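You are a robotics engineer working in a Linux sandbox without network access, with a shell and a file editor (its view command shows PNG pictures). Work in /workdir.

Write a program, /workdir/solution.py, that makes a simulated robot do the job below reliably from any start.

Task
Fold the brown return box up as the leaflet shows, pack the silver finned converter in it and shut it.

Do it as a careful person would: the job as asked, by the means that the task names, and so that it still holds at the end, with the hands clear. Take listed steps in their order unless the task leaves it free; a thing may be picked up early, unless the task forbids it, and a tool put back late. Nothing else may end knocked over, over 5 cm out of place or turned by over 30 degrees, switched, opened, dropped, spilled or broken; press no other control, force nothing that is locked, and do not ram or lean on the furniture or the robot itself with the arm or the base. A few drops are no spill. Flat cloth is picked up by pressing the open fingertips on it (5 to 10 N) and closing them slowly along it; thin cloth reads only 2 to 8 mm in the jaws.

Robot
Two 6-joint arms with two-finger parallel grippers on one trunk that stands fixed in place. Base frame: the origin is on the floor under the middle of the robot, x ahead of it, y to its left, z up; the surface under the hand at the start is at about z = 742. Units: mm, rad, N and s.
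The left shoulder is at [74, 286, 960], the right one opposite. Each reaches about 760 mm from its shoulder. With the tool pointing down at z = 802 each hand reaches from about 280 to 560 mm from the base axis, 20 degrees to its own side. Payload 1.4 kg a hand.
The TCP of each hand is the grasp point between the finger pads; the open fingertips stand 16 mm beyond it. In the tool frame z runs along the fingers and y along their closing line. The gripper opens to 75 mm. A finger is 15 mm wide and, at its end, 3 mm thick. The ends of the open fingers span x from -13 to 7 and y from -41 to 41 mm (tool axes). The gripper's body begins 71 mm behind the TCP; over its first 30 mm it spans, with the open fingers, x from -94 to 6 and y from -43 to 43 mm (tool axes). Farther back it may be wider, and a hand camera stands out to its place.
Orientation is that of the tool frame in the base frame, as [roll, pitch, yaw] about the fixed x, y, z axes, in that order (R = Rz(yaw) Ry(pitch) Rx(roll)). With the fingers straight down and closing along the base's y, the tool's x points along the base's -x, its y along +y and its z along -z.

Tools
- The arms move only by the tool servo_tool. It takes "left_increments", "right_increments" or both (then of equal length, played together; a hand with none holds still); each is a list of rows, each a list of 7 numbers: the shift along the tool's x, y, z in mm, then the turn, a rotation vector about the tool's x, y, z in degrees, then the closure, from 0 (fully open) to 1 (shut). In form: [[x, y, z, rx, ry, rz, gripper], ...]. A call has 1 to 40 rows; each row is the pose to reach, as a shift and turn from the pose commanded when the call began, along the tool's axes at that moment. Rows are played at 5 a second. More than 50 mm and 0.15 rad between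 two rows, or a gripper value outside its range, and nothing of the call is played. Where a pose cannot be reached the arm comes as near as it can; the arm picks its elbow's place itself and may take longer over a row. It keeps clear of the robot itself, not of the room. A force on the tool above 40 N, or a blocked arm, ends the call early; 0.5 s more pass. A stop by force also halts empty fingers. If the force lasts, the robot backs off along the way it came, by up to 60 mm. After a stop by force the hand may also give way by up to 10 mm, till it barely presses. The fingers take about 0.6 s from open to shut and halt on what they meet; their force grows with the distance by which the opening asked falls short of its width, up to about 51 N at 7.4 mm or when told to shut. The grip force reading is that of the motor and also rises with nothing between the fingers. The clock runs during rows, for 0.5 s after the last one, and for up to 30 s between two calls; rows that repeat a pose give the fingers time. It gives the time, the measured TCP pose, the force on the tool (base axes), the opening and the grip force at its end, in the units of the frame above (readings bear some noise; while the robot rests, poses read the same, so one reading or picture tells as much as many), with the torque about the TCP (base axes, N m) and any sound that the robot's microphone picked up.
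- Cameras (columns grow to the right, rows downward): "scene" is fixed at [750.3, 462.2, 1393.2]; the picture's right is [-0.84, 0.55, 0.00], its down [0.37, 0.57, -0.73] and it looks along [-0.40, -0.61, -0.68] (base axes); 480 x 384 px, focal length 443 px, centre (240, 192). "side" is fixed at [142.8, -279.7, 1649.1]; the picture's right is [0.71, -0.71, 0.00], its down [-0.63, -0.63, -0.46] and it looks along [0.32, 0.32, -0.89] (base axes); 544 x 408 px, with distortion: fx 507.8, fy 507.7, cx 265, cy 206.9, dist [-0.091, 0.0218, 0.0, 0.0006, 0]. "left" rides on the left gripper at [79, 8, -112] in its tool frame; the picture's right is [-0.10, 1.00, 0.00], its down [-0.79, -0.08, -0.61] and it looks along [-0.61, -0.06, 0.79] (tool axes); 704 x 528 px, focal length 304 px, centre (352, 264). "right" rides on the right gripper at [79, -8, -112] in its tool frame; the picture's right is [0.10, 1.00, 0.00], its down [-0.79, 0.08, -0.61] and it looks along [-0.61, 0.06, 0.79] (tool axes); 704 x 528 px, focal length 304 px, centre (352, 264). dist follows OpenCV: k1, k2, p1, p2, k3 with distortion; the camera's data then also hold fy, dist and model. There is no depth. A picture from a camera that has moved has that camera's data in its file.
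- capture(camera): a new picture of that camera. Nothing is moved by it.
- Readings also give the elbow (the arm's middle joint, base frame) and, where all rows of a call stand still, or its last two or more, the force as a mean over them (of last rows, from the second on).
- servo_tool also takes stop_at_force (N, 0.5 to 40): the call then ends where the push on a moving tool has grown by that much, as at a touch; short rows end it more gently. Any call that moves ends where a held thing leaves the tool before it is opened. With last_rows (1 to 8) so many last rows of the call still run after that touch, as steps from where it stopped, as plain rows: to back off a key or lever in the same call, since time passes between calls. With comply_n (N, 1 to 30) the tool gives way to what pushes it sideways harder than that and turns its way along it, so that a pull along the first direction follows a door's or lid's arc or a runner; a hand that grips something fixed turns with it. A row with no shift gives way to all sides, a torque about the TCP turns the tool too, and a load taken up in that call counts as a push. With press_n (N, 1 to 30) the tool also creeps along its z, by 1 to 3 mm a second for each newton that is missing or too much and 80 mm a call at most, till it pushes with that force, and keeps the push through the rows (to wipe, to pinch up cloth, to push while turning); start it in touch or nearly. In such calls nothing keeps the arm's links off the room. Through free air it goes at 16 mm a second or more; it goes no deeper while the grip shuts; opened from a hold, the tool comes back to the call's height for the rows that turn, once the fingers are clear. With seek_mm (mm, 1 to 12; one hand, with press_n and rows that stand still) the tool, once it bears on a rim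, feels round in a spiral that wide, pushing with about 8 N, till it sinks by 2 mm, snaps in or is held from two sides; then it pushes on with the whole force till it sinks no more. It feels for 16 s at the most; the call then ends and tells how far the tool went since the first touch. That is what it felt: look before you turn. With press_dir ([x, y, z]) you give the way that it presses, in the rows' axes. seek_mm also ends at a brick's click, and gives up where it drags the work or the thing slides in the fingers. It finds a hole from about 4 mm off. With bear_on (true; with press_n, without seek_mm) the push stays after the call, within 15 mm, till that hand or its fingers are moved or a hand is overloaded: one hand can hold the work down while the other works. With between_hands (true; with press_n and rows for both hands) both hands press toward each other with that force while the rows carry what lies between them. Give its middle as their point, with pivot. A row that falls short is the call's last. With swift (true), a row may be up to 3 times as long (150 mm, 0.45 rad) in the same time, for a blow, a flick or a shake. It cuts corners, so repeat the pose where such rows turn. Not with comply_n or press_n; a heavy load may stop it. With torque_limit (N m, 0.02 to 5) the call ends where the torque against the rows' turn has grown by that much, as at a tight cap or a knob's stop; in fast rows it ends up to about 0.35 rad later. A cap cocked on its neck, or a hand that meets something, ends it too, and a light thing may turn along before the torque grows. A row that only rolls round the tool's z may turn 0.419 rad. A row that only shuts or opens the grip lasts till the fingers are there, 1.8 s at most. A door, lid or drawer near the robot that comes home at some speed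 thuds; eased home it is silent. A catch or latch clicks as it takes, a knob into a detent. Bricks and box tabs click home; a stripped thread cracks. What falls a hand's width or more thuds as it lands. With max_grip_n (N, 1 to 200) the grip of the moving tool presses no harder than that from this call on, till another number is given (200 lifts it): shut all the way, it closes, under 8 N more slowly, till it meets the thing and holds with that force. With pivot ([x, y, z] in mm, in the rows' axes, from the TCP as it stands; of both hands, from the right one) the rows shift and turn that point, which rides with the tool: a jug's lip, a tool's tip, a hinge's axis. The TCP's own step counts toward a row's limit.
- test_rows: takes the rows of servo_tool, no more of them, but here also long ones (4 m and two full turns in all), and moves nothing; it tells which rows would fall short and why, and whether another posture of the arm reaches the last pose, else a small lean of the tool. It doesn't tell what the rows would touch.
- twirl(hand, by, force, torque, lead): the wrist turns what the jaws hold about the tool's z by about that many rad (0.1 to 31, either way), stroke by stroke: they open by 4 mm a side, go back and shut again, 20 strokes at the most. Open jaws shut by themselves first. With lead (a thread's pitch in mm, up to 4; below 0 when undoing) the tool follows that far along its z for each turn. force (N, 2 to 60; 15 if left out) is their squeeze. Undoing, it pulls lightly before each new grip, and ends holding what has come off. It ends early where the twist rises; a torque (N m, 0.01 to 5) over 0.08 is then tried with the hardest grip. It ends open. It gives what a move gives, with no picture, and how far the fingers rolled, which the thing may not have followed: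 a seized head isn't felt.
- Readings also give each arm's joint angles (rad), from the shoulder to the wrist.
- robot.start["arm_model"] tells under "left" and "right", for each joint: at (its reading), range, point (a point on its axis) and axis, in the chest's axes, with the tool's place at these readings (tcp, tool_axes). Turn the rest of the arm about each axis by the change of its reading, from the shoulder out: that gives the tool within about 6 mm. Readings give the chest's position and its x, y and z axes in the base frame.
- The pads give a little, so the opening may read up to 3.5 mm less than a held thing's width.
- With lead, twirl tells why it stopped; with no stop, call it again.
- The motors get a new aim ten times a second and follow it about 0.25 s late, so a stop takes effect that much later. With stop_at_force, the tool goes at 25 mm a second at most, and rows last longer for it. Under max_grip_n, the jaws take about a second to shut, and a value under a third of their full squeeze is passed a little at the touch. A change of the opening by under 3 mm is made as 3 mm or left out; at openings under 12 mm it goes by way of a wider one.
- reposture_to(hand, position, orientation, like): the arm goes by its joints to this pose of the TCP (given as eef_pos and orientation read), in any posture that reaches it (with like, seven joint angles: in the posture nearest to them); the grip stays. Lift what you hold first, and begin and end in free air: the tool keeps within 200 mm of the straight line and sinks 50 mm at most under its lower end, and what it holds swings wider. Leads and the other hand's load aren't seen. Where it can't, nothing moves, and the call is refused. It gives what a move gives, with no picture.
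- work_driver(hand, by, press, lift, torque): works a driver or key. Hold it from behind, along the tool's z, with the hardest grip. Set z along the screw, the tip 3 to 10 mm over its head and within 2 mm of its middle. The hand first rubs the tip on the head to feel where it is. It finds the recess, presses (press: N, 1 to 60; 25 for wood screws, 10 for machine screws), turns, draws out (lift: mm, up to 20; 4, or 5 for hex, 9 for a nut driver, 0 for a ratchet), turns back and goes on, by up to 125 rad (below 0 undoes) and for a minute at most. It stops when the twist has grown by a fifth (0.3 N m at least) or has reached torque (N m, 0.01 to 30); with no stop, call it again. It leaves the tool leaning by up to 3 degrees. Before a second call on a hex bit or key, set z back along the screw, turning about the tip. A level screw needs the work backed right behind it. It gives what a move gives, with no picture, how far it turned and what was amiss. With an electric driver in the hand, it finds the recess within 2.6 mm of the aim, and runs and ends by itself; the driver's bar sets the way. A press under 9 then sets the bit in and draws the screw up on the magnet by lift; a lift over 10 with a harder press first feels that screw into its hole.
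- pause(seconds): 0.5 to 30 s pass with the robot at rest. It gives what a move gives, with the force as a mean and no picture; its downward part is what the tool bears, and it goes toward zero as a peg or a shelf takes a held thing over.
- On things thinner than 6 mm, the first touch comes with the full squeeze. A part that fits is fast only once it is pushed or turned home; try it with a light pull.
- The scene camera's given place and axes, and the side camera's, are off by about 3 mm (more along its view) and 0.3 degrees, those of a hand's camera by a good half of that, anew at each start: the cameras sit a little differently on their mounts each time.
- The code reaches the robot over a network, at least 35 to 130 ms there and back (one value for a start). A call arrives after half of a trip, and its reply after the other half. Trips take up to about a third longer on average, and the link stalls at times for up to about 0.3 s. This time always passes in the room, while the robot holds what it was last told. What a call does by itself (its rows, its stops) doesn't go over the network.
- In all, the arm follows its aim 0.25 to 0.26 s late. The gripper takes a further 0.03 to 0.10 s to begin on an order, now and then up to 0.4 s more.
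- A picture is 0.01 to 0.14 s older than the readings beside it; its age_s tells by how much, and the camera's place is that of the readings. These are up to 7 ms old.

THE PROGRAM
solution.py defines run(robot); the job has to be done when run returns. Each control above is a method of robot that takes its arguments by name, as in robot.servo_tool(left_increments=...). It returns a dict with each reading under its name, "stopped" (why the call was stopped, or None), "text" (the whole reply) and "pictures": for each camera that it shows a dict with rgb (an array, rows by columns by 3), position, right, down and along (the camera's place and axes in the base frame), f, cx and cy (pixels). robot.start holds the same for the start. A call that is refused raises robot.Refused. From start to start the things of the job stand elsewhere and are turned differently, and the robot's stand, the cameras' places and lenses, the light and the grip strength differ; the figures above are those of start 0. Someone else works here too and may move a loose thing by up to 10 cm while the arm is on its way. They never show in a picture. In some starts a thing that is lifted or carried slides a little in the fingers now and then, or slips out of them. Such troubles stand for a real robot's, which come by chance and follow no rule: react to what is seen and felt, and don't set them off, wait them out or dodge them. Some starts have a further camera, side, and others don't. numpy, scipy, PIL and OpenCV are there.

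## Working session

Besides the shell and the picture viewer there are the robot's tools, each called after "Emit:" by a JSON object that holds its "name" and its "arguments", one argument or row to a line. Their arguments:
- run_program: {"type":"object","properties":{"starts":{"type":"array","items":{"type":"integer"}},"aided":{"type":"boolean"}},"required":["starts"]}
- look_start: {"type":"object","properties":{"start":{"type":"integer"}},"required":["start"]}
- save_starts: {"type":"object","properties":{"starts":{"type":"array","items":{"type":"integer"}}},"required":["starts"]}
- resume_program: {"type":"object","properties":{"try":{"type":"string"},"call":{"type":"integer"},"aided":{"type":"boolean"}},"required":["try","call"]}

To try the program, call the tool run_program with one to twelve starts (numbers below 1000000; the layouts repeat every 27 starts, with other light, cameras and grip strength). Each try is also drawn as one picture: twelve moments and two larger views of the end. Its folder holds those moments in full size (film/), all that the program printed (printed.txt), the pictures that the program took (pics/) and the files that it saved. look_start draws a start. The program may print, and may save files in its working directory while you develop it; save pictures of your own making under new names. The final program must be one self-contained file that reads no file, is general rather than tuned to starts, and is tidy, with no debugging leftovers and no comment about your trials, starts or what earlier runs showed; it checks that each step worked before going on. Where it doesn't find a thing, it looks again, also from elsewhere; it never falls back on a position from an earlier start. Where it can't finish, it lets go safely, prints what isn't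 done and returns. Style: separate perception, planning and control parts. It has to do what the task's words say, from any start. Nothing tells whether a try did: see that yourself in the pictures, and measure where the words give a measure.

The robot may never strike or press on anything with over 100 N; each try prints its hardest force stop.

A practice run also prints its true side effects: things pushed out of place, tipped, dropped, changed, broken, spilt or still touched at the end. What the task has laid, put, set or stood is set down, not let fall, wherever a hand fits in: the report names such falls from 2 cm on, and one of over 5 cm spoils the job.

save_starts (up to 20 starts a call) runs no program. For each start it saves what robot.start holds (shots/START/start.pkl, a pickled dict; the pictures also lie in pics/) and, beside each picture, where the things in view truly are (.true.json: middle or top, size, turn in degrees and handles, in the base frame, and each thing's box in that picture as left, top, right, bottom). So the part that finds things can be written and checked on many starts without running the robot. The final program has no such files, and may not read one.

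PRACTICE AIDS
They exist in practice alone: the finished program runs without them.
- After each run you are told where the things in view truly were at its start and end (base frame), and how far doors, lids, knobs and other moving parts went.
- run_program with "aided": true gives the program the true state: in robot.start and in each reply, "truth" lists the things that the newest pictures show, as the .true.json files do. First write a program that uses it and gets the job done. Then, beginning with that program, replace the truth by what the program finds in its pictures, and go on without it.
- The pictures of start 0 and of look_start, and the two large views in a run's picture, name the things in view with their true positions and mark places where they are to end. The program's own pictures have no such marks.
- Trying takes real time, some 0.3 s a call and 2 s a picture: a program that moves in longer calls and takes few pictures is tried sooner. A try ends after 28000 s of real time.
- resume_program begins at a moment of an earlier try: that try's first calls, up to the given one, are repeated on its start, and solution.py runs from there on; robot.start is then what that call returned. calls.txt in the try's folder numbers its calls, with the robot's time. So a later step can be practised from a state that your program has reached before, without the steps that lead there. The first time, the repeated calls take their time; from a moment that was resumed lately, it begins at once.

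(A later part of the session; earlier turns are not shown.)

Emit:
{"name": "run_program", "arguments": {
  "starts": [270,271,272,273,274,275,277,278]
}}

```text
start 270: the program ran to its end; ended at 1227 s after 550 calls; force stops 0; side effects: none; picture: runs/083_start270/film.png
truly, at the start (base frame, mm): brown return box middle [394.0, -33.0, 741.0], turned -93.0 degrees; silver finned converter middle [377.0, -201.0, 752.0], turned -158.0 degrees; brown return box inside top [396.0, -33.0, 743.0], turned -93.0 degrees; tray middle [410.0, -310.0, 754.0], turned -90.0 degrees; brown return box left front ear middle [330.0, 71.0, 741.0], turned to -0.0 degrees (shut 90.0, open 0.0); burnt fan middle [279.0, -330.0, 754.0], turned -96.0 degrees; brown return box left side middle [400.0, 67.0, 741.0], turned to 0.0 degrees (shut 90.0, open 0.0); brown return box wall top middle [303.0, -28.0, 741.0], turned to -0.0 degrees (shut 90.0, open 0.0); brown return box front wall middle [326.0, -30.0, 741.0], turned to -0.0 degrees (shut 90.0, open 0.0); brown return box inner wall middle [282.0, -27.0, 741.0], turned to 0.0 degrees (shut 90.0, open 0.0); brown return box right side middle [388.0, -134.0, 741.0], turned to 0.0 degrees (shut 90.0, open 0.0); brown return box right front ear middle [319.0, -130.0, 741.0], turned to -0.0 degrees (shut 90.0, open 0.0); brown return box left back ear middle [467.0, 63.0, 741.0], turned to 0.0 degrees (shut 90.0, open 0.0); brown return box right back ear middle [456.0, -137.0, 741.0], turned to 0.0 degrees (shut 90.0, open 0.0); white dust filter middle [279.0, -435.0, 747.0], turned -87.0 degrees; blue charger middle [404.0, -485.0, 795.0], turned -90.0 degrees
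truly, at the end (base frame, mm): brown return box middle [368.0, 42.0, 741.0], turned -7.0 degrees; silver finned converter middle [359.0, 43.0, 755.0], turned 173.0 degrees; brown return box inside top [369.0, 44.0, 743.0], turned -7.0 degrees; brown return box wall top middle [363.0, -3.0, 779.0], turned to 94.3 degrees (shut 90.0, open 0.0); brown return box front wall middle [363.0, -7.0, 761.0], turned to 89.2 degrees (shut 90.0, open 0.0); brown return box inner wall middle [363.0, 0.0, 760.0], turned to 84.6 degrees (shut 90.0, open 0.0); brown return box left front ear middle [305.0, 3.0, 760.0], turned to 89.5 degrees (shut 90.0, open 0.0); brown return box lid flap middle [364.0, 5.0, 762.0], turned to 84.2 degrees (shut 90.0, open 0.0); brown return box left back ear middle [314.0, 95.0, 760.0], turned to 89.3 degrees (shut 90.0, open 0.0); brown return box back wall middle [374.0, 92.0, 761.0], turned to 86.8 degrees (shut 90.0, open 0.0); black test lead middle [349.0, 333.0, 744.0]; brown return box right front ear middle [421.0, -10.0, 760.0], turned to 89.5 degrees (shut 90.0, open 0.0); brown return box lid middle [369.0, 49.0, 778.0], turned to 95.0 degrees (shut 90.0, open 0.0); brown return box left lid wing middle [293.0, 56.0, 765.0], turned to 93.9 degrees (shut 90.0, open 0.0); brown return box right back ear middle [433.0, 81.0, 760.0], turned to 89.2 degrees (shut 90.0, open 0.0); brown return box left side middle [287.0, 52.0, 761.0], turned to 90.0 degrees (shut 90.0, open 0.0)
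truly, parts that move: brown return box left front ear turns from 90 (shut) to 0 (open) degrees: -0 at the start, -1.4 to 159.2 on the way, 89.5 at the end; brown return box left side turns from 90 (shut) to 0 (open) degrees: 0 at the start, 0 to 134.9 on the way, 90 at the end; brown return box wall top turns from 90 (shut) to 0 (open) degrees: -0 at the start, -0 to 97.8 on the way, 94.3 at the end; brown return box front wall turns from 90 (shut) to 0 (open) degrees: -0 at the start, -0 to 93.4 on the way, 89.2 at the end; brown return box inner wall turns from 90 (shut) to 0 (open) degrees: 0 at the start, 0 to 109 on the way, 84.6 at the end; brown return box right side turns from 90 (shut) to 0 (open) degrees: 0 at the start, -0.1 to 135.5 on the way, 89.6 at the end; brown return box right front ear turns from 90 (shut) to 0 (open) degrees: -0 at the start, -2.2 to 159.1 on the way, 89.5 at the end; brown return box left back ear turns from 90 (shut) to 0 (open) degrees: 0 at the start, -101 to 172.1 on the way, 89.3 at the end
The box is folded, packed and shut.

start 271: the program ran to its end; ended at 1212 s after 556 calls; force stops 0; side effects: none; picture: runs/083_start271/film.png
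truly, at the start (base frame, mm): brown return box middle [386.0, 92.0, 741.0], turned -77.0 degrees; silver finned converter middle [328.0, -132.0, 752.0], turned 17.0 degrees; brown return box inside top [387.0, 93.0, 743.0], turned -77.0 degrees; brown return box front wall middle [319.0, 78.0, 741.0], turned to -0.0 degrees (shut 90.0, open 0.0); brown return box wall top middle [297.0, 73.0, 741.0], turned to -0.0 degrees (shut 90.0, open 0.0); brown return box left front ear middle [296.0, 175.0, 741.0], turned to -0.0 degrees (shut 90.0, open 0.0); brown return box inner wall middle [276.0, 68.0, 741.0], turned to 0.0 degrees (shut 90.0, open 0.0); brown return box right front ear middle [340.0, -21.0, 741.0], turned to -0.0 degrees (shut 90.0, open 0.0); brown return box left side middle [364.0, 191.0, 741.0], turned to 0.0 degrees (shut 90.0, open 0.0); brown return box right side middle [408.0, -6.0, 741.0], turned to 0.0 degrees (shut 90.0, open 0.0); brown return box back wall middle [452.0, 107.0, 741.0], turned to 0.0 degrees (shut 90.0, open 0.0); brown return box left back ear middle [430.0, 205.0, 741.0], turned to 0.0 degrees (shut 90.0, open 0.0); burnt fan middle [279.0, -279.0, 754.0], turned -96.0 degrees; brown return box right back ear middle [473.0, 9.0, 741.0], turned to 0.0 degrees (shut 90.0, open 0.0); tray middle [410.0, -260.0, 754.0], turned -90.0 degrees; brown return box lid middle [514.0, 121.0, 741.0], turned to 0.0 degrees (shut 90.0, open 0.0)
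truly, at the end (base frame, mm): brown return box middle [369.0, 48.0, 741.0], turned -4.0 degrees; silver finned converter middle [367.0, 47.0, 755.0], turned -4.0 degrees; brown return box inside top [370.0, 50.0, 743.0], turned -4.0 degrees; brown return box wall top middle [367.0, 2.0, 779.0], turned to 94.1 degrees (shut 90.0, open 0.0); brown return box front wall middle [366.0, -1.0, 761.0], turned to 89.2 degrees (shut 90.0, open 0.0); brown return box left back ear middle [313.0, 98.0, 760.0], turned to 89.2 degrees (shut 90.0, open 0.0); brown return box back wall middle [373.0, 98.0, 761.0], turned to 86.8 degrees (shut 90.0, open 0.0); brown return box inner wall middle [367.0, 6.0, 760.0], turned to 84.9 degrees (shut 90.0, open 0.0); brown return box left front ear middle [309.0, 6.0, 760.0], turned to 89.5 degrees (shut 90.0, open 0.0); brown return box lid flap middle [367.0, 10.0, 763.0], turned to 84.8 degrees (shut 90.0, open 0.0); brown return box right front ear middle [425.0, -2.0, 760.0], turned to 89.5 degrees (shut 90.0, open 0.0); brown return box lid middle [370.0, 55.0, 778.0], turned to 94.4 degrees (shut 90.0, open 0.0); brown return box left lid wing middle [294.0, 58.0, 765.0], turned to 94.1 degrees (shut 90.0, open 0.0); brown return box right back ear middle [432.0, 90.0, 760.0], turned to 89.2 degrees (shut 90.0, open 0.0); brown return box left side middle [288.0, 53.0, 761.0], turned to 90.0 degrees (shut 90.0, open 0.0); tray middle [410.0, -260.0, 754.0], turned -90.0 degrees
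truly, parts that move: brown return box front wall turns from 90 (shut) to 0 (open) degrees: -0 at the start, -0 to 93.7 on the way, 89.2 at the end; brown return box wall top turns from 90 (shut) to 0 (open) degrees: -0 at the start, -0 to 96.7 on the way, 94.1 at the end; brown return box left front ear turns from 90 (shut) to 0 (open) degrees: -0 at the start, -1.7 to 160 on the way, 89.5 at the end; brown return box inner wall turns from 90 (shut) to 0 (open) degrees: 0 at the start, 0 to 109.7 on the way, 84.9 at the end; brown return box right front ear turns from 90 (shut) to 0 (open) degrees: -0 at the start, -2 to 159.7 on the way, 89.5 at the end; brown return box left side turns from 90 (shut) to 0 (open) degrees: 0 at the start, 0 to 135.1 on the way, 90 at the end; brown return box right side turns from 90 (shut) to 0 (open) degrees: 0 at the start, 0 to 135.4 on the way, 89.5 at the end; brown return box back wall turns from 90 (shut) to 0 (open) degrees: 0 at the start, -8.7 to 90.9 on the way, 86.8 at the end
The box is folded, packed and shut.

start 272: the program ran to its end; ended at 1155 s after 527 calls; force stops 0; side effects: none; picture: runs/083_start272/film.png
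truly, at the start (base frame, mm): brown return box middle [390.0, 116.0, 741.0], turned -76.0 degrees; silver finned converter middle [457.0, -97.0, 752.0], turned 22.0 degrees; brown return box inside top [391.0, 117.0, 743.0], turned -76.0 degrees; grey finger guard middle [330.0, -435.0, 746.0], turned -92.0 degrees; brown return box left front ear middle [298.0, 196.0, 741.0], turned to -0.0 degrees (shut 90.0, open 0.0); brown return box left side middle [365.0, 214.0, 741.0], turned to 0.0 degrees (shut 90.0, open 0.0); white dust filter middle [330.0, -335.0, 747.0], turned -87.0 degrees; brown return box left back ear middle [430.0, 230.0, 741.0], turned to 0.0 degrees (shut 90.0, open 0.0); blue charger middle [455.0, -385.0, 795.0], turned -90.0 degrees; brown return box front wall middle [324.0, 99.0, 741.0], turned to -0.0 degrees (shut 90.0, open 0.0); brown return box wall top middle [302.0, 94.0, 741.0], turned to -0.0 degrees (shut 90.0, open 0.0); brown return box inner wall middle [281.0, 88.0, 741.0], turned to 0.0 degrees (shut 90.0, open 0.0); brown return box back wall middle [456.0, 133.0, 741.0], turned to 0.0 degrees (shut 90.0, open 0.0); brown return box left lid wing middle [497.0, 237.0, 741.0], turned to 0.0 degrees (shut 90.0, open 0.0); new fan middle [445.0, -559.0, 754.0], turned -86.0 degrees; burnt fan middle [329.0, -229.0, 754.0], turned -96.0 degrees
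truly, at the end (base frame, mm): brown return box middle [370.0, 38.0, 741.0], turned -3.0 degrees; silver finned converter middle [366.0, 36.0, 755.0], turned -3.0 degrees; brown return box inside top [370.0, 40.0, 743.0], turned -3.0 degrees; brown return box wall top middle [367.0, -8.0, 779.0], turned to 94.0 degrees (shut 90.0, open 0.0); burnt fan middle [329.0, -229.0, 754.0], turned -96.0 degrees; brown return box front wall middle [367.0, -11.0, 761.0], turned to 89.2 degrees (shut 90.0, open 0.0); brown return box left front ear middle [309.0, -4.0, 760.0], turned to 89.5 degrees (shut 90.0, open 0.0); brown return box inner wall middle [367.0, -4.0, 760.0], turned to 84.9 degrees (shut 90.0, open 0.0); brown return box lid flap middle [367.0, 1.0, 762.0], turned to 84.3 degrees (shut 90.0, open 0.0); brown return box left back ear middle [313.0, 88.0, 760.0], turned to 89.2 degrees (shut 90.0, open 0.0); brown return box back wall middle [373.0, 88.0, 761.0], turned to 86.8 degrees (shut 90.0, open 0.0); brown return box right front ear middle [425.0, -11.0, 760.0], turned to 89.5 degrees (shut 90.0, open 0.0); brown return box lid middle [370.0, 45.0, 778.0], turned to 95.0 degrees (shut 90.0, open 0.0); tray middle [460.0, -210.0, 754.0], turned -90.0 degrees; brown return box right back ear middle [432.0, 81.0, 760.0], turned to 89.2 degrees (shut 90.0, open 0.0); brown return box left lid wing middle [294.0, 48.0, 765.0], turned to 93.7 degrees (shut 90.0, open 0.0)
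truly, parts that move: brown return box left front ear turns from 90 (shut) to 0 (open) degrees: -0 at the start, -2 to 158.4 on the way, 89.5 at the end; brown return box left side turns from 90 (shut) to 0 (open) degrees: 0 at the start, 0 to 135.3 on the way, 89.9 at the end; brown return box left back ear turns from 90 (shut) to 0 (open) degrees: 0 at the start, -105.3 to 172.1 on the way, 89.2 at the end; brown return box front wall turns from 90 (shut) to 0 (open) degrees: -0 at the start, -0 to 94.6 on the way, 89.2 at the end; brown return box wall top turns from 90 (shut) to 0 (open) degrees: -0 at the start, -0 to 97.1 on the way, 94 at the end; brown return box inner wall turns from 90 (shut) to 0 (open) degrees: 0 at the start, 0 to 109.7 on the way, 84.9 at the end; brown return box back wall turns from 90 (shut) to 0 (open) degrees: 0 at the start, -10.6 to 90.8 on the way, 86.8 at the end; brown return box left lid wing turns from 90 (shut) to 0 (open) degrees: 0 at the start, 0 to 172 on the way, 93.7 at the end
The box is folded, packed and shut.

start 273: the program ran to its end; ended at 1193 s after 528 calls; force stops 0; side effects: none; picture: runs/083_start273/film.png
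truly, at the start (base frame, mm): brown return box middle [421.0, 76.0, 741.0], turned -100.0 degrees; silver finned converter middle [432.0, -93.0, 752.0], turned -166.0 degrees; brown return box inside top [423.0, 76.0, 743.0], turned -100.0 degrees; grey finger guard middle [280.0, -435.0, 746.0], turned -92.0 degrees; brown return box inner wall middle [310.0, 96.0, 741.0], turned to 0.0 degrees (shut 90.0, open 0.0); brown return box left front ear middle [370.0, 187.0, 741.0], turned to -0.0 degrees (shut 90.0, open 0.0); brown return box wall top middle [332.0, 92.0, 741.0], turned to -0.0 degrees (shut 90.0, open 0.0); brown return box front wall middle [354.0, 88.0, 741.0], turned to -0.0 degrees (shut 90.0, open 0.0); blue charger middle [405.0, -385.0, 795.0], turned -90.0 degrees; white dust filter middle [280.0, -335.0, 747.0], turned -87.0 degrees; brown return box left side middle [438.0, 176.0, 741.0], turned to 0.0 degrees (shut 90.0, open 0.0); new fan middle [395.0, -559.0, 754.0], turned -86.0 degrees; brown return box right front ear middle [336.0, -11.0, 741.0], turned to -0.0 degrees (shut 90.0, open 0.0); brown return box left back ear middle [505.0, 164.0, 741.0], turned to 0.0 degrees (shut 90.0, open 0.0); burnt fan middle [279.0, -229.0, 754.0], turned -96.0 degrees; brown return box right side middle [404.0, -23.0, 741.0], turned to 0.0 degrees (shut 90.0, open 0.0)
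truly, at the end (base frame, mm): brown return box middle [371.0, 51.0, 741.0], turned -11.0 degrees; silver finned converter middle [354.0, 54.0, 755.0], turned 171.0 degrees; brown return box inside top [371.0, 52.0, 743.0], turned -11.0 degrees; brown return box wall top middle [362.0, 5.0, 779.0], turned to 93.2 degrees (shut 90.0, open 0.0); brown return box left back ear middle [321.0, 108.0, 760.0], turned to 89.2 degrees (shut 90.0, open 0.0); brown return box front wall middle [361.0, 2.0, 761.0], turned to 89.2 degrees (shut 90.0, open 0.0); brown return box lid flap middle [363.0, 14.0, 765.0], turned to 86.0 degrees (shut 90.0, open 0.0); brown return box inner wall middle [362.0, 9.0, 760.0], turned to 85.7 degrees (shut 90.0, open 0.0); burnt fan middle [279.0, -229.0, 754.0], turned -96.0 degrees; brown return box back wall middle [381.0, 100.0, 761.0], turned to 86.6 degrees (shut 90.0, open 0.0); brown return box left front ear middle [305.0, 17.0, 760.0], turned to 89.5 degrees (shut 90.0, open 0.0); tray middle [410.0, -210.0, 754.0], turned -90.0 degrees; brown return box right front ear middle [419.0, -6.0, 760.0], turned to 89.5 degrees (shut 90.0, open 0.0); brown return box lid middle [372.0, 58.0, 780.0], turned to 93.0 degrees (shut 90.0, open 0.0); brown return box left lid wing middle [297.0, 70.0, 766.0], turned to 93.8 degrees (shut 90.0, open 0.0); brown return box left side middle [291.0, 67.0, 761.0], turned to 89.5 degrees (shut 90.0, open 0.0)
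truly, parts that move: brown return box inner wall turns from 90 (shut) to 0 (open) degrees: 0 at the start, 0 to 109.3 on the way, 85.7 at the end; brown return box left front ear turns from 90 (shut) to 0 (open) degrees: -0 at the start, -1.5 to 158.6 on the way, 89.5 at the end; brown return box wall top turns from 90 (shut) to 0 (open) degrees: -0 at the start, -0 to 98.1 on the way, 93.2 at the end; brown return box front wall turns from 90 (shut) to 0 (open) degrees: -0 at the start, -0 to 93.2 on the way, 89.2 at the end; brown return box left side turns from 90 (shut) to 0 (open) degrees: 0 at the start, 0 to 135 on the way, 89.5 at the end; brown return box right front ear turns from 90 (shut) to 0 (open) degrees: -0 at the start, -2.4 to 158.9 on the way, 89.5 at the end; brown return box left back ear turns from 90 (shut) to 0 (open) degrees: 0 at the start, -110.3 to 172.1 on the way, 89.2 at the end; brown return box right side turns from 90 (shut) to 0 (open) degrees: 0 at the start, 0 to 135.5 on the way, 89.5 at the end
The box is folded, packed and shut.

start 274: the program ran to its end; ended at 1180 s after 539 calls; force stops 0; side effects: none; picture: runs/083_start274/film.png
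truly, at the start (base frame, mm): brown return box middle [384.0, 168.0, 741.0], turned -67.0 degrees; silver finned converter middle [461.0, -17.0, 752.0], turned 141.0 degrees; brown return box inside top [385.0, 169.0, 743.0], turned -67.0 degrees; tray middle [360.0, -160.0, 754.0], turned -90.0 degrees; burnt fan middle [229.0, -180.0, 754.0], turned -96.0 degrees; brown return box right front ear middle [358.0, 49.0, 741.0], turned to -0.0 degrees (shut 90.0, open 0.0); brown return box left front ear middle [281.0, 234.0, 741.0], turned to -0.0 degrees (shut 90.0, open 0.0); brown return box left side middle [345.0, 261.0, 741.0], turned to 0.0 degrees (shut 90.0, open 0.0); brown return box front wall middle [321.0, 142.0, 741.0], turned to -0.0 degrees (shut 90.0, open 0.0); brown return box wall top middle [300.0, 133.0, 741.0], turned to -0.0 degrees (shut 90.0, open 0.0); brown return box right side middle [422.0, 75.0, 741.0], turned to 0.0 degrees (shut 90.0, open 0.0); brown return box left back ear middle [408.0, 287.0, 741.0], turned to 0.0 degrees (shut 90.0, open 0.0); brown return box inner wall middle [280.0, 125.0, 741.0], turned to 0.0 degrees (shut 90.0, open 0.0); brown return box back wall middle [447.0, 194.0, 741.0], turned to 0.0 degrees (shut 90.0, open 0.0); white dust filter middle [229.0, -285.0, 747.0], turned -87.0 degrees; blue charger middle [354.0, -335.0, 795.0], turned -90.0 degrees
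truly, at the end (base frame, mm): brown return box middle [372.0, 80.0, 741.0], turned -1.0 degrees; brown return box inside top [372.0, 81.0, 743.0], turned -1.0 degrees; brown return box wall top middle [371.0, 34.0, 779.0], turned to 94.8 degrees (shut 90.0, open 0.0); tray middle [360.0, -160.0, 754.0], turned -90.0 degrees; brown return box front wall middle [371.0, 30.0, 761.0], turned to 89.2 degrees (shut 90.0, open 0.0); brown return box left front ear middle [313.0, 35.0, 760.0], turned to 89.5 degrees (shut 90.0, open 0.0); brown return box inner wall middle [371.0, 38.0, 760.0], turned to 84.2 degrees (shut 90.0, open 0.0); brown return box lid flap middle [372.0, 42.0, 761.0], turned to 83.5 degrees (shut 90.0, open 0.0); brown return box left back ear middle [313.0, 127.0, 760.0], turned to 89.3 degrees (shut 90.0, open 0.0); brown return box back wall middle [373.0, 130.0, 761.0], turned to 86.9 degrees (shut 90.0, open 0.0); brown return box right front ear middle [430.0, 33.0, 760.0], turned to 89.5 degrees (shut 90.0, open 0.0); brown return box lid middle [372.0, 87.0, 777.0], turned to 95.7 degrees (shut 90.0, open 0.0); burnt fan middle [229.0, -180.0, 754.0], turned -96.0 degrees; brown return box left side middle [291.0, 81.0, 761.0], turned to 90.2 degrees (shut 90.0, open 0.0); brown return box left lid wing middle [296.0, 86.0, 764.0], turned to 92.9 degrees (shut 90.0, open 0.0); brown return box right back ear middle [433.0, 125.0, 760.0], turned to 89.2 degrees (shut 90.0, open 0.0)
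truly, parts that move: brown return box right front ear turns from 90 (shut) to 0 (open) degrees: -0 at the start, -1.4 to 159 on the way, 89.5 at the end; brown return box left front ear turns from 90 (shut) to 0 (open) degrees: -0 at the start, -1.6 to 158.4 on the way, 89.5 at the end; brown return box left side turns from 90 (shut) to 0 (open) degrees: 0 at the start, 0 to 135.1 on the way, 90.2 at the end; brown return box front wall turns from 90 (shut) to 0 (open) degrees: -0 at the start, -0 to 94.6 on the way, 89.2 at the end; brown return box wall top turns from 90 (shut) to 0 (open) degrees: -0 at the start, -0 to 98.3 on the way, 94.8 at the end; brown return box right side turns from 90 (shut) to 0 (open) degrees: 0 at the start, -0.1 to 135 on the way, 89.7 at the end; brown return box left back ear turns from 90 (shut) to 0 (open) degrees: 0 at the start, -105.7 to 172.1 on the way, 89.3 at the end; brown return box inner wall turns from 90 (shut) to 0 (open) degrees: 0 at the start, 0 to 108.9 on the way, 84.2 at the end
The box is folded, packed and shut.

start 275: the program ran to its end; ended at 1174 s after 528 calls; force stops 0; side effects: none; picture: runs/083_start275/film.png
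truly, at the start (base frame, mm): brown return box middle [381.0, 97.0, 741.0], turned -81.0 degrees; silver finned converter middle [534.0, -86.0, 752.0], turned -122.0 degrees; brown return box inside top [383.0, 97.0, 743.0], turned -81.0 degrees; grey finger guard middle [330.0, -435.0, 746.0], turned -92.0 degrees; white dust filter middle [330.0, -335.0, 747.0], turned -87.0 degrees; blue charger middle [455.0, -385.0, 795.0], turned -90.0 degrees; brown return box left front ear middle [296.0, 185.0, 741.0], turned to 0.0 degrees (shut 90.0, open 0.0); brown return box left side middle [364.0, 196.0, 741.0], turned to 0.0 degrees (shut 90.0, open 0.0); brown return box wall top middle [292.0, 82.0, 741.0], turned to -0.0 degrees (shut 90.0, open 0.0); brown return box front wall middle [314.0, 86.0, 741.0], turned to -0.0 degrees (shut 90.0, open 0.0); brown return box inner wall middle [270.0, 79.0, 741.0], turned to -0.0 degrees (shut 90.0, open 0.0); new fan middle [445.0, -559.0, 754.0], turned -86.0 degrees; burnt fan middle [329.0, -229.0, 754.0], turned -96.0 degrees; brown return box left back ear middle [431.0, 207.0, 741.0], turned to 0.0 degrees (shut 90.0, open 0.0); brown return box back wall middle [448.0, 108.0, 741.0], turned to 0.0 degrees (shut 90.0, open 0.0); brown return box right front ear middle [329.0, -13.0, 741.0], turned to -0.0 degrees (shut 90.0, open 0.0)
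truly, at the end (base frame, mm): brown return box middle [377.0, 41.0, 741.0], turned -4.0 degrees; silver finned converter middle [361.0, 38.0, 755.0], turned 176.0 degrees; brown return box inside top [377.0, 42.0, 743.0], turned -4.0 degrees; brown return box wall top middle [374.0, -5.0, 779.0], turned to 94.5 degrees (shut 90.0, open 0.0); burnt fan middle [329.0, -229.0, 754.0], turned -96.0 degrees; brown return box front wall middle [374.0, -9.0, 761.0], turned to 89.2 degrees (shut 90.0, open 0.0); brown return box left front ear middle [316.0, -1.0, 760.0], turned to 89.5 degrees (shut 90.0, open 0.0); brown return box inner wall middle [374.0, -1.0, 760.0], turned to 84.5 degrees (shut 90.0, open 0.0); brown return box lid flap middle [375.0, 3.0, 763.0], turned to 84.7 degrees (shut 90.0, open 0.0); brown return box left back ear middle [320.0, 90.0, 760.0], turned to 89.2 degrees (shut 90.0, open 0.0); brown return box back wall middle [380.0, 91.0, 761.0], turned to 86.8 degrees (shut 90.0, open 0.0); brown return box right front ear middle [432.0, -9.0, 760.0], turned to 89.5 degrees (shut 90.0, open 0.0); brown return box lid middle [378.0, 48.0, 778.0], turned to 94.6 degrees (shut 90.0, open 0.0); tray middle [460.0, -210.0, 754.0], turned -90.0 degrees; brown return box right back ear middle [440.0, 83.0, 760.0], turned to 89.2 degrees (shut 90.0, open 0.0); brown return box left lid wing middle [302.0, 51.0, 765.0], turned to 94.1 degrees (shut 90.0, open 0.0)
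truly, parts that move: brown return box left front ear turns from 90 (shut) to 0 (open) degrees: 0 at the start, -1.4 to 159.2 on the way, 89.5 at the end; brown return box left side turns from 90 (shut) to 0 (open) degrees: 0 at the start, 0 to 134.9 on the way, 89.6 at the end; brown return box wall top turns from 90 (shut) to 0 (open) degrees: -0 at the start, -0 to 94.9 on the way, 94.5 at the end; brown return box front wall turns from 90 (shut) to 0 (open) degrees: -0 at the start, -0 to 93.1 on the way, 89.2 at the end; brown return box inner wall turns from 90 (shut) to 0 (open) degrees: -0 at the start, -0 to 108.8 on the way, 84.5 at the end; brown return box left back ear turns from 90 (shut) to 0 (open) degrees: 0 at the start, -105.7 to 172.1 on the way, 89.2 at the end; brown return box back wall turns from 90 (shut) to 0 (open) degrees: 0 at the start, -12 to 90.8 on the way, 86.8 at the end; brown return box right front ear turns from 90 (shut) to 0 (open) degrees: -0 at the start, -1.5 to 159.7 on the way, 89.5 at the end
The box is folded, packed and shut.

start 277: the program ran to its end; ended at 1251 s after 563 calls; force stops 0; side effects: none; picture: runs/083_start277/film.png
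truly, at the start (base frame, mm): brown return box middle [313.0, 53.0, 741.0], turned -84.0 degrees; silver finned converter middle [287.0, -128.0, 752.0], turned 45.0 degrees; brown return box inside top [315.0, 53.0, 743.0], turned -84.0 degrees; brown return box left back ear middle [369.0, 160.0, 741.0], turned to 0.0 degrees (shut 90.0, open 0.0); brown return box left side middle [302.0, 153.0, 741.0], turned to 0.0 degrees (shut 90.0, open 0.0); tray middle [410.0, -260.0, 754.0], turned -90.0 degrees; brown return box left lid wing middle [435.0, 157.0, 741.0], turned to 0.0 degrees (shut 90.0, open 0.0); burnt fan middle [279.0, -280.0, 754.0], turned -96.0 degrees; brown return box left front ear middle [233.0, 145.0, 741.0], turned to 0.0 degrees (shut 90.0, open 0.0); brown return box back wall middle [381.0, 60.0, 741.0], turned to 0.0 degrees (shut 90.0, open 0.0); brown return box right side middle [324.0, -47.0, 741.0], turned to 0.0 degrees (shut 90.0, open 0.0); brown return box right back ear middle [391.0, -39.0, 741.0], turned to 0.0 degrees (shut 90.0, open 0.0); brown return box lid middle [443.0, 67.0, 741.0], turned to 0.0 degrees (shut 90.0, open 0.0); brown return box right front ear middle [255.0, -55.0, 741.0], turned to 0.0 degrees (shut 90.0, open 0.0); brown return box front wall middle [245.0, 45.0, 741.0], turned to -0.0 degrees (shut 90.0, open 0.0); black test lead middle [395.0, 373.0, 744.0]
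truly, at the end (base frame, mm): brown return box middle [380.0, 51.0, 741.0], turned -14.0 degrees; silver finned converter middle [379.0, 49.0, 755.0], turned -13.0 degrees; brown return box inside top [381.0, 53.0, 743.0], turned -14.0 degrees; brown return box wall top middle [369.0, 6.0, 779.0], turned to 93.6 degrees (shut 90.0, open 0.0); brown return box front wall middle [369.0, 3.0, 761.0], turned to 89.2 degrees (shut 90.0, open 0.0); brown return box left back ear middle [333.0, 110.0, 760.0], turned to 89.2 degrees (shut 90.0, open 0.0); brown return box lid flap middle [371.0, 14.0, 766.0], turned to 86.3 degrees (shut 90.0, open 0.0); brown return box inner wall middle [370.0, 10.0, 760.0], turned to 85.4 degrees (shut 90.0, open 0.0); brown return box right front ear middle [426.0, -7.0, 760.0], turned to 89.5 degrees (shut 90.0, open 0.0); brown return box left front ear middle [313.0, 20.0, 760.0], turned to 89.5 degrees (shut 90.0, open 0.0); brown return box back wall middle [392.0, 100.0, 761.0], turned to 86.6 degrees (shut 90.0, open 0.0); brown return box left lid wing middle [308.0, 74.0, 767.0], turned to 94.3 degrees (shut 90.0, open 0.0); brown return box lid middle [382.0, 58.0, 780.0], turned to 92.7 degrees (shut 90.0, open 0.0); brown return box left side middle [301.0, 70.0, 761.0], turned to 89.9 degrees (shut 90.0, open 0.0); black test lead middle [394.0, 373.0, 744.0]; tray middle [410.0, -260.0, 754.0], turned -90.0 degrees
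truly, parts that move: brown return box left back ear turns from 90 (shut) to 0 (open) degrees: 0 at the start, -109.8 to 172.1 on the way, 89.2 at the end; brown return box left side turns from 90 (shut) to 0 (open) degrees: 0 at the start, 0 to 134.9 on the way, 89.9 at the end; brown return box left lid wing turns from 90 (shut) to 0 (open) degrees: 0 at the start, 0 to 172 on the way, 94.3 at the end; brown return box left front ear turns from 90 (shut) to 0 (open) degrees: 0 at the start, -1.4 to 158.8 on the way, 89.5 at the end; brown return box back wall turns from 90 (shut) to 0 (open) degrees: 0 at the start, -13.1 to 90.9 on the way, 86.6 at the end; brown return box right side turns from 90 (shut) to 0 (open) degrees: 0 at the start, 0 to 135.1 on the way, 89.6 at the end; brown return box right back ear turns from 90 (shut) to 0 (open) degrees: 0 at the start, -129.3 to 172.1 on the way, 89.2 at the end; brown return box lid turns from 90 (shut) to 0 (open) degrees: 0 at the start, -0.9 to 92.7 on the way, 92.7 at the end
The box is folded, packed and shut.

start 278: the program ran to its end; ended at 1158 s after 537 calls; force stops 0; side effects: none; picture: runs/083_start278/film.png
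truly, at the start (base frame, mm): brown return box middle [362.0, 137.0, 741.0], turned -80.0 degrees; silver finned converter middle [468.0, -89.0, 752.0], turned -176.0 degrees; brown return box inside top [364.0, 138.0, 743.0], turned -80.0 degrees; brown return box left side middle [344.0, 236.0, 741.0], turned to 0.0 degrees (shut 90.0, open 0.0); brown return box left front ear middle [276.0, 224.0, 741.0], turned to -0.0 degrees (shut 90.0, open 0.0); brown return box left back ear middle [411.0, 248.0, 741.0], turned to 0.0 degrees (shut 90.0, open 0.0); brown return box front wall middle [295.0, 125.0, 741.0], turned to -0.0 degrees (shut 90.0, open 0.0); brown return box wall top middle [273.0, 121.0, 741.0], turned to -0.0 degrees (shut 90.0, open 0.0); brown return box back wall middle [429.0, 149.0, 741.0], turned to 0.0 degrees (shut 90.0, open 0.0); brown return box inner wall middle [251.0, 117.0, 741.0], turned to 0.0 degrees (shut 90.0, open 0.0); blue charger middle [354.0, -385.0, 795.0], turned -90.0 degrees; brown return box left lid wing middle [477.0, 250.0, 741.0], turned to 0.0 degrees (shut 90.0, open 0.0); brown return box lid middle [491.0, 161.0, 741.0], turned to 0.0 degrees (shut 90.0, open 0.0); brown return box right side middle [380.0, 38.0, 741.0], turned to 0.0 degrees (shut 90.0, open 0.0); grey finger guard middle [229.0, -435.0, 746.0], turned -92.0 degrees; brown return box right front ear middle [312.0, 26.0, 741.0], turned to -0.0 degrees (shut 90.0, open 0.0)
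truly, at the end (base frame, mm): brown return box middle [359.0, 51.0, 741.0], turned -4.0 degrees; silver finned converter middle [346.0, 49.0, 755.0], turned 177.0 degrees; brown return box inside top [359.0, 53.0, 743.0], turned -4.0 degrees; brown return box wall top middle [356.0, 5.0, 779.0], turned to 94.8 degrees (shut 90.0, open 0.0); brown return box front wall middle [356.0, 2.0, 761.0], turned to 89.2 degrees (shut 90.0, open 0.0); brown return box lid flap middle [356.0, 14.0, 767.0], turned to 86.7 degrees (shut 90.0, open 0.0); tray middle [360.0, -210.0, 754.0], turned -90.0 degrees; brown return box left front ear middle [298.0, 9.0, 760.0], turned to 89.5 degrees (shut 90.0, open 0.0); brown return box inner wall middle [356.0, 9.0, 760.0], turned to 84.1 degrees (shut 90.0, open 0.0); brown return box left back ear middle [302.0, 101.0, 760.0], turned to 89.2 degrees (shut 90.0, open 0.0); brown return box back wall middle [362.0, 101.0, 761.0], turned to 86.6 degrees (shut 90.0, open 0.0); brown return box right front ear middle [414.0, 2.0, 760.0], turned to 89.5 degrees (shut 90.0, open 0.0); burnt fan middle [229.0, -230.0, 754.0], turned -96.0 degrees; brown return box lid middle [359.0, 58.0, 780.0], turned to 92.3 degrees (shut 90.0, open 0.0); brown return box left lid wing middle [283.0, 61.0, 767.0], turned to 93.6 degrees (shut 90.0, open 0.0); brown return box right back ear middle [421.0, 93.0, 760.0], turned to 89.2 degrees (shut 90.0, open 0.0)
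truly, parts that move: brown return box left side turns from 90 (shut) to 0 (open) degrees: 0 at the start, 0 to 135 on the way, 89.8 at the end; brown return box left front ear turns from 90 (shut) to 0 (open) degrees: -0 at the start, -1.4 to 159 on the way, 89.5 at the end; brown return box left back ear turns from 90 (shut) to 0 (open) degrees: 0 at the start, -101.1 to 172.1 on the way, 89.2 at the end; brown return box front wall turns from 90 (shut) to 0 (open) degrees: -0 at the start, -0 to 93.2 on the way, 89.2 at the end; brown return box wall top turns from 90 (shut) to 0 (open) degrees: -0 at the start, -0 to 97.2 on the way, 94.8 at the end; brown return box back wall turns from 90 (shut) to 0 (open) degrees: 0 at the start, -10.1 to 90.9 on the way, 86.6 at the end; brown return box inner wall turns from 90 (shut) to 0 (open) degrees: 0 at the start, 0 to 109 on the way, 84.1 at the end; brown return box left lid wing turns from 90 (shut) to 0 (open) degrees: 0 at the start, 0 to 172 on the way, 93.6 at the end
The box is folded, packed and shut.
```

View /workdir/runs/083_start274/film.png

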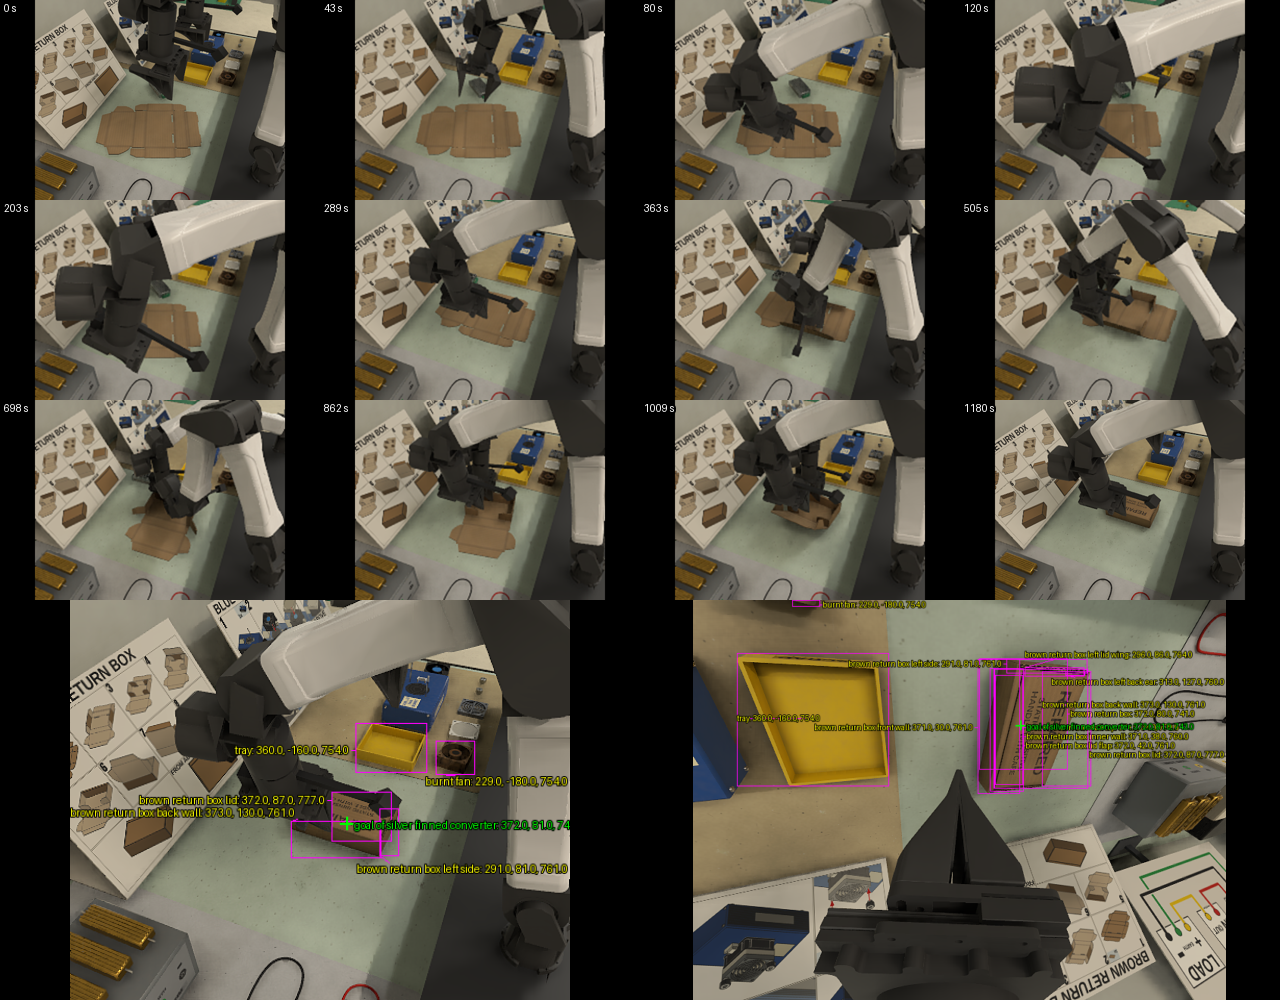

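```bash
cd /workdir; for d in runs/083_*; do echo $d; cat $d/printed.txt; done; ls runs/083_start274 runs/083_start274/film; ls runs/083_start274/pics | tail -12
```

```text
runs/083_start270
The box is folded, packed and shut.
runs/083_start271
The box is folded, packed and shut.
runs/083_start272
The box is folded, packed and shut.
runs/083_start273
The box is folded, packed and shut.
runs/083_start274
The box is folded, packed and shut.
runs/083_start275
The box is folded, packed and shut.
runs/083_start277
The box is folded, packed and shut.
runs/083_start278
The box is folded, packed and shut.
runs/083_start274:
calls.txt
film
film.png
pics
printed.txt
solution.py

runs/083_start274/film:
00_0s.png
01_43s.png
02_80s.png
03_120s.png
04_203s.png
05_289s.png
06_363s.png
07_505s.png
08_698s.png
09_862s.png
10_1009s.png
11_1180s.png
555_right.json
555_right.png
556_left.json
556_left.png
558_left.json
558_left.png
561_left.json
561_left.png
593_left.json
593_left.png
594_right.json
594_right.png
```

```bash
cd /workdir/runs/083_start274/pics; python3 -c "
import cv2,numpy as np
a=[cv2.imread(f) for f in ('556_left.png','558_left.png','593_left.png','594_right.png')]
cv2.imwrite('/workdir/v/chk274.png',cv2.resize(np.vstack([np.hstack(a[:2]),np.hstack(a[2:])]),None,fx=0.8,fy=0.8))"
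```

```text
(no output)
```

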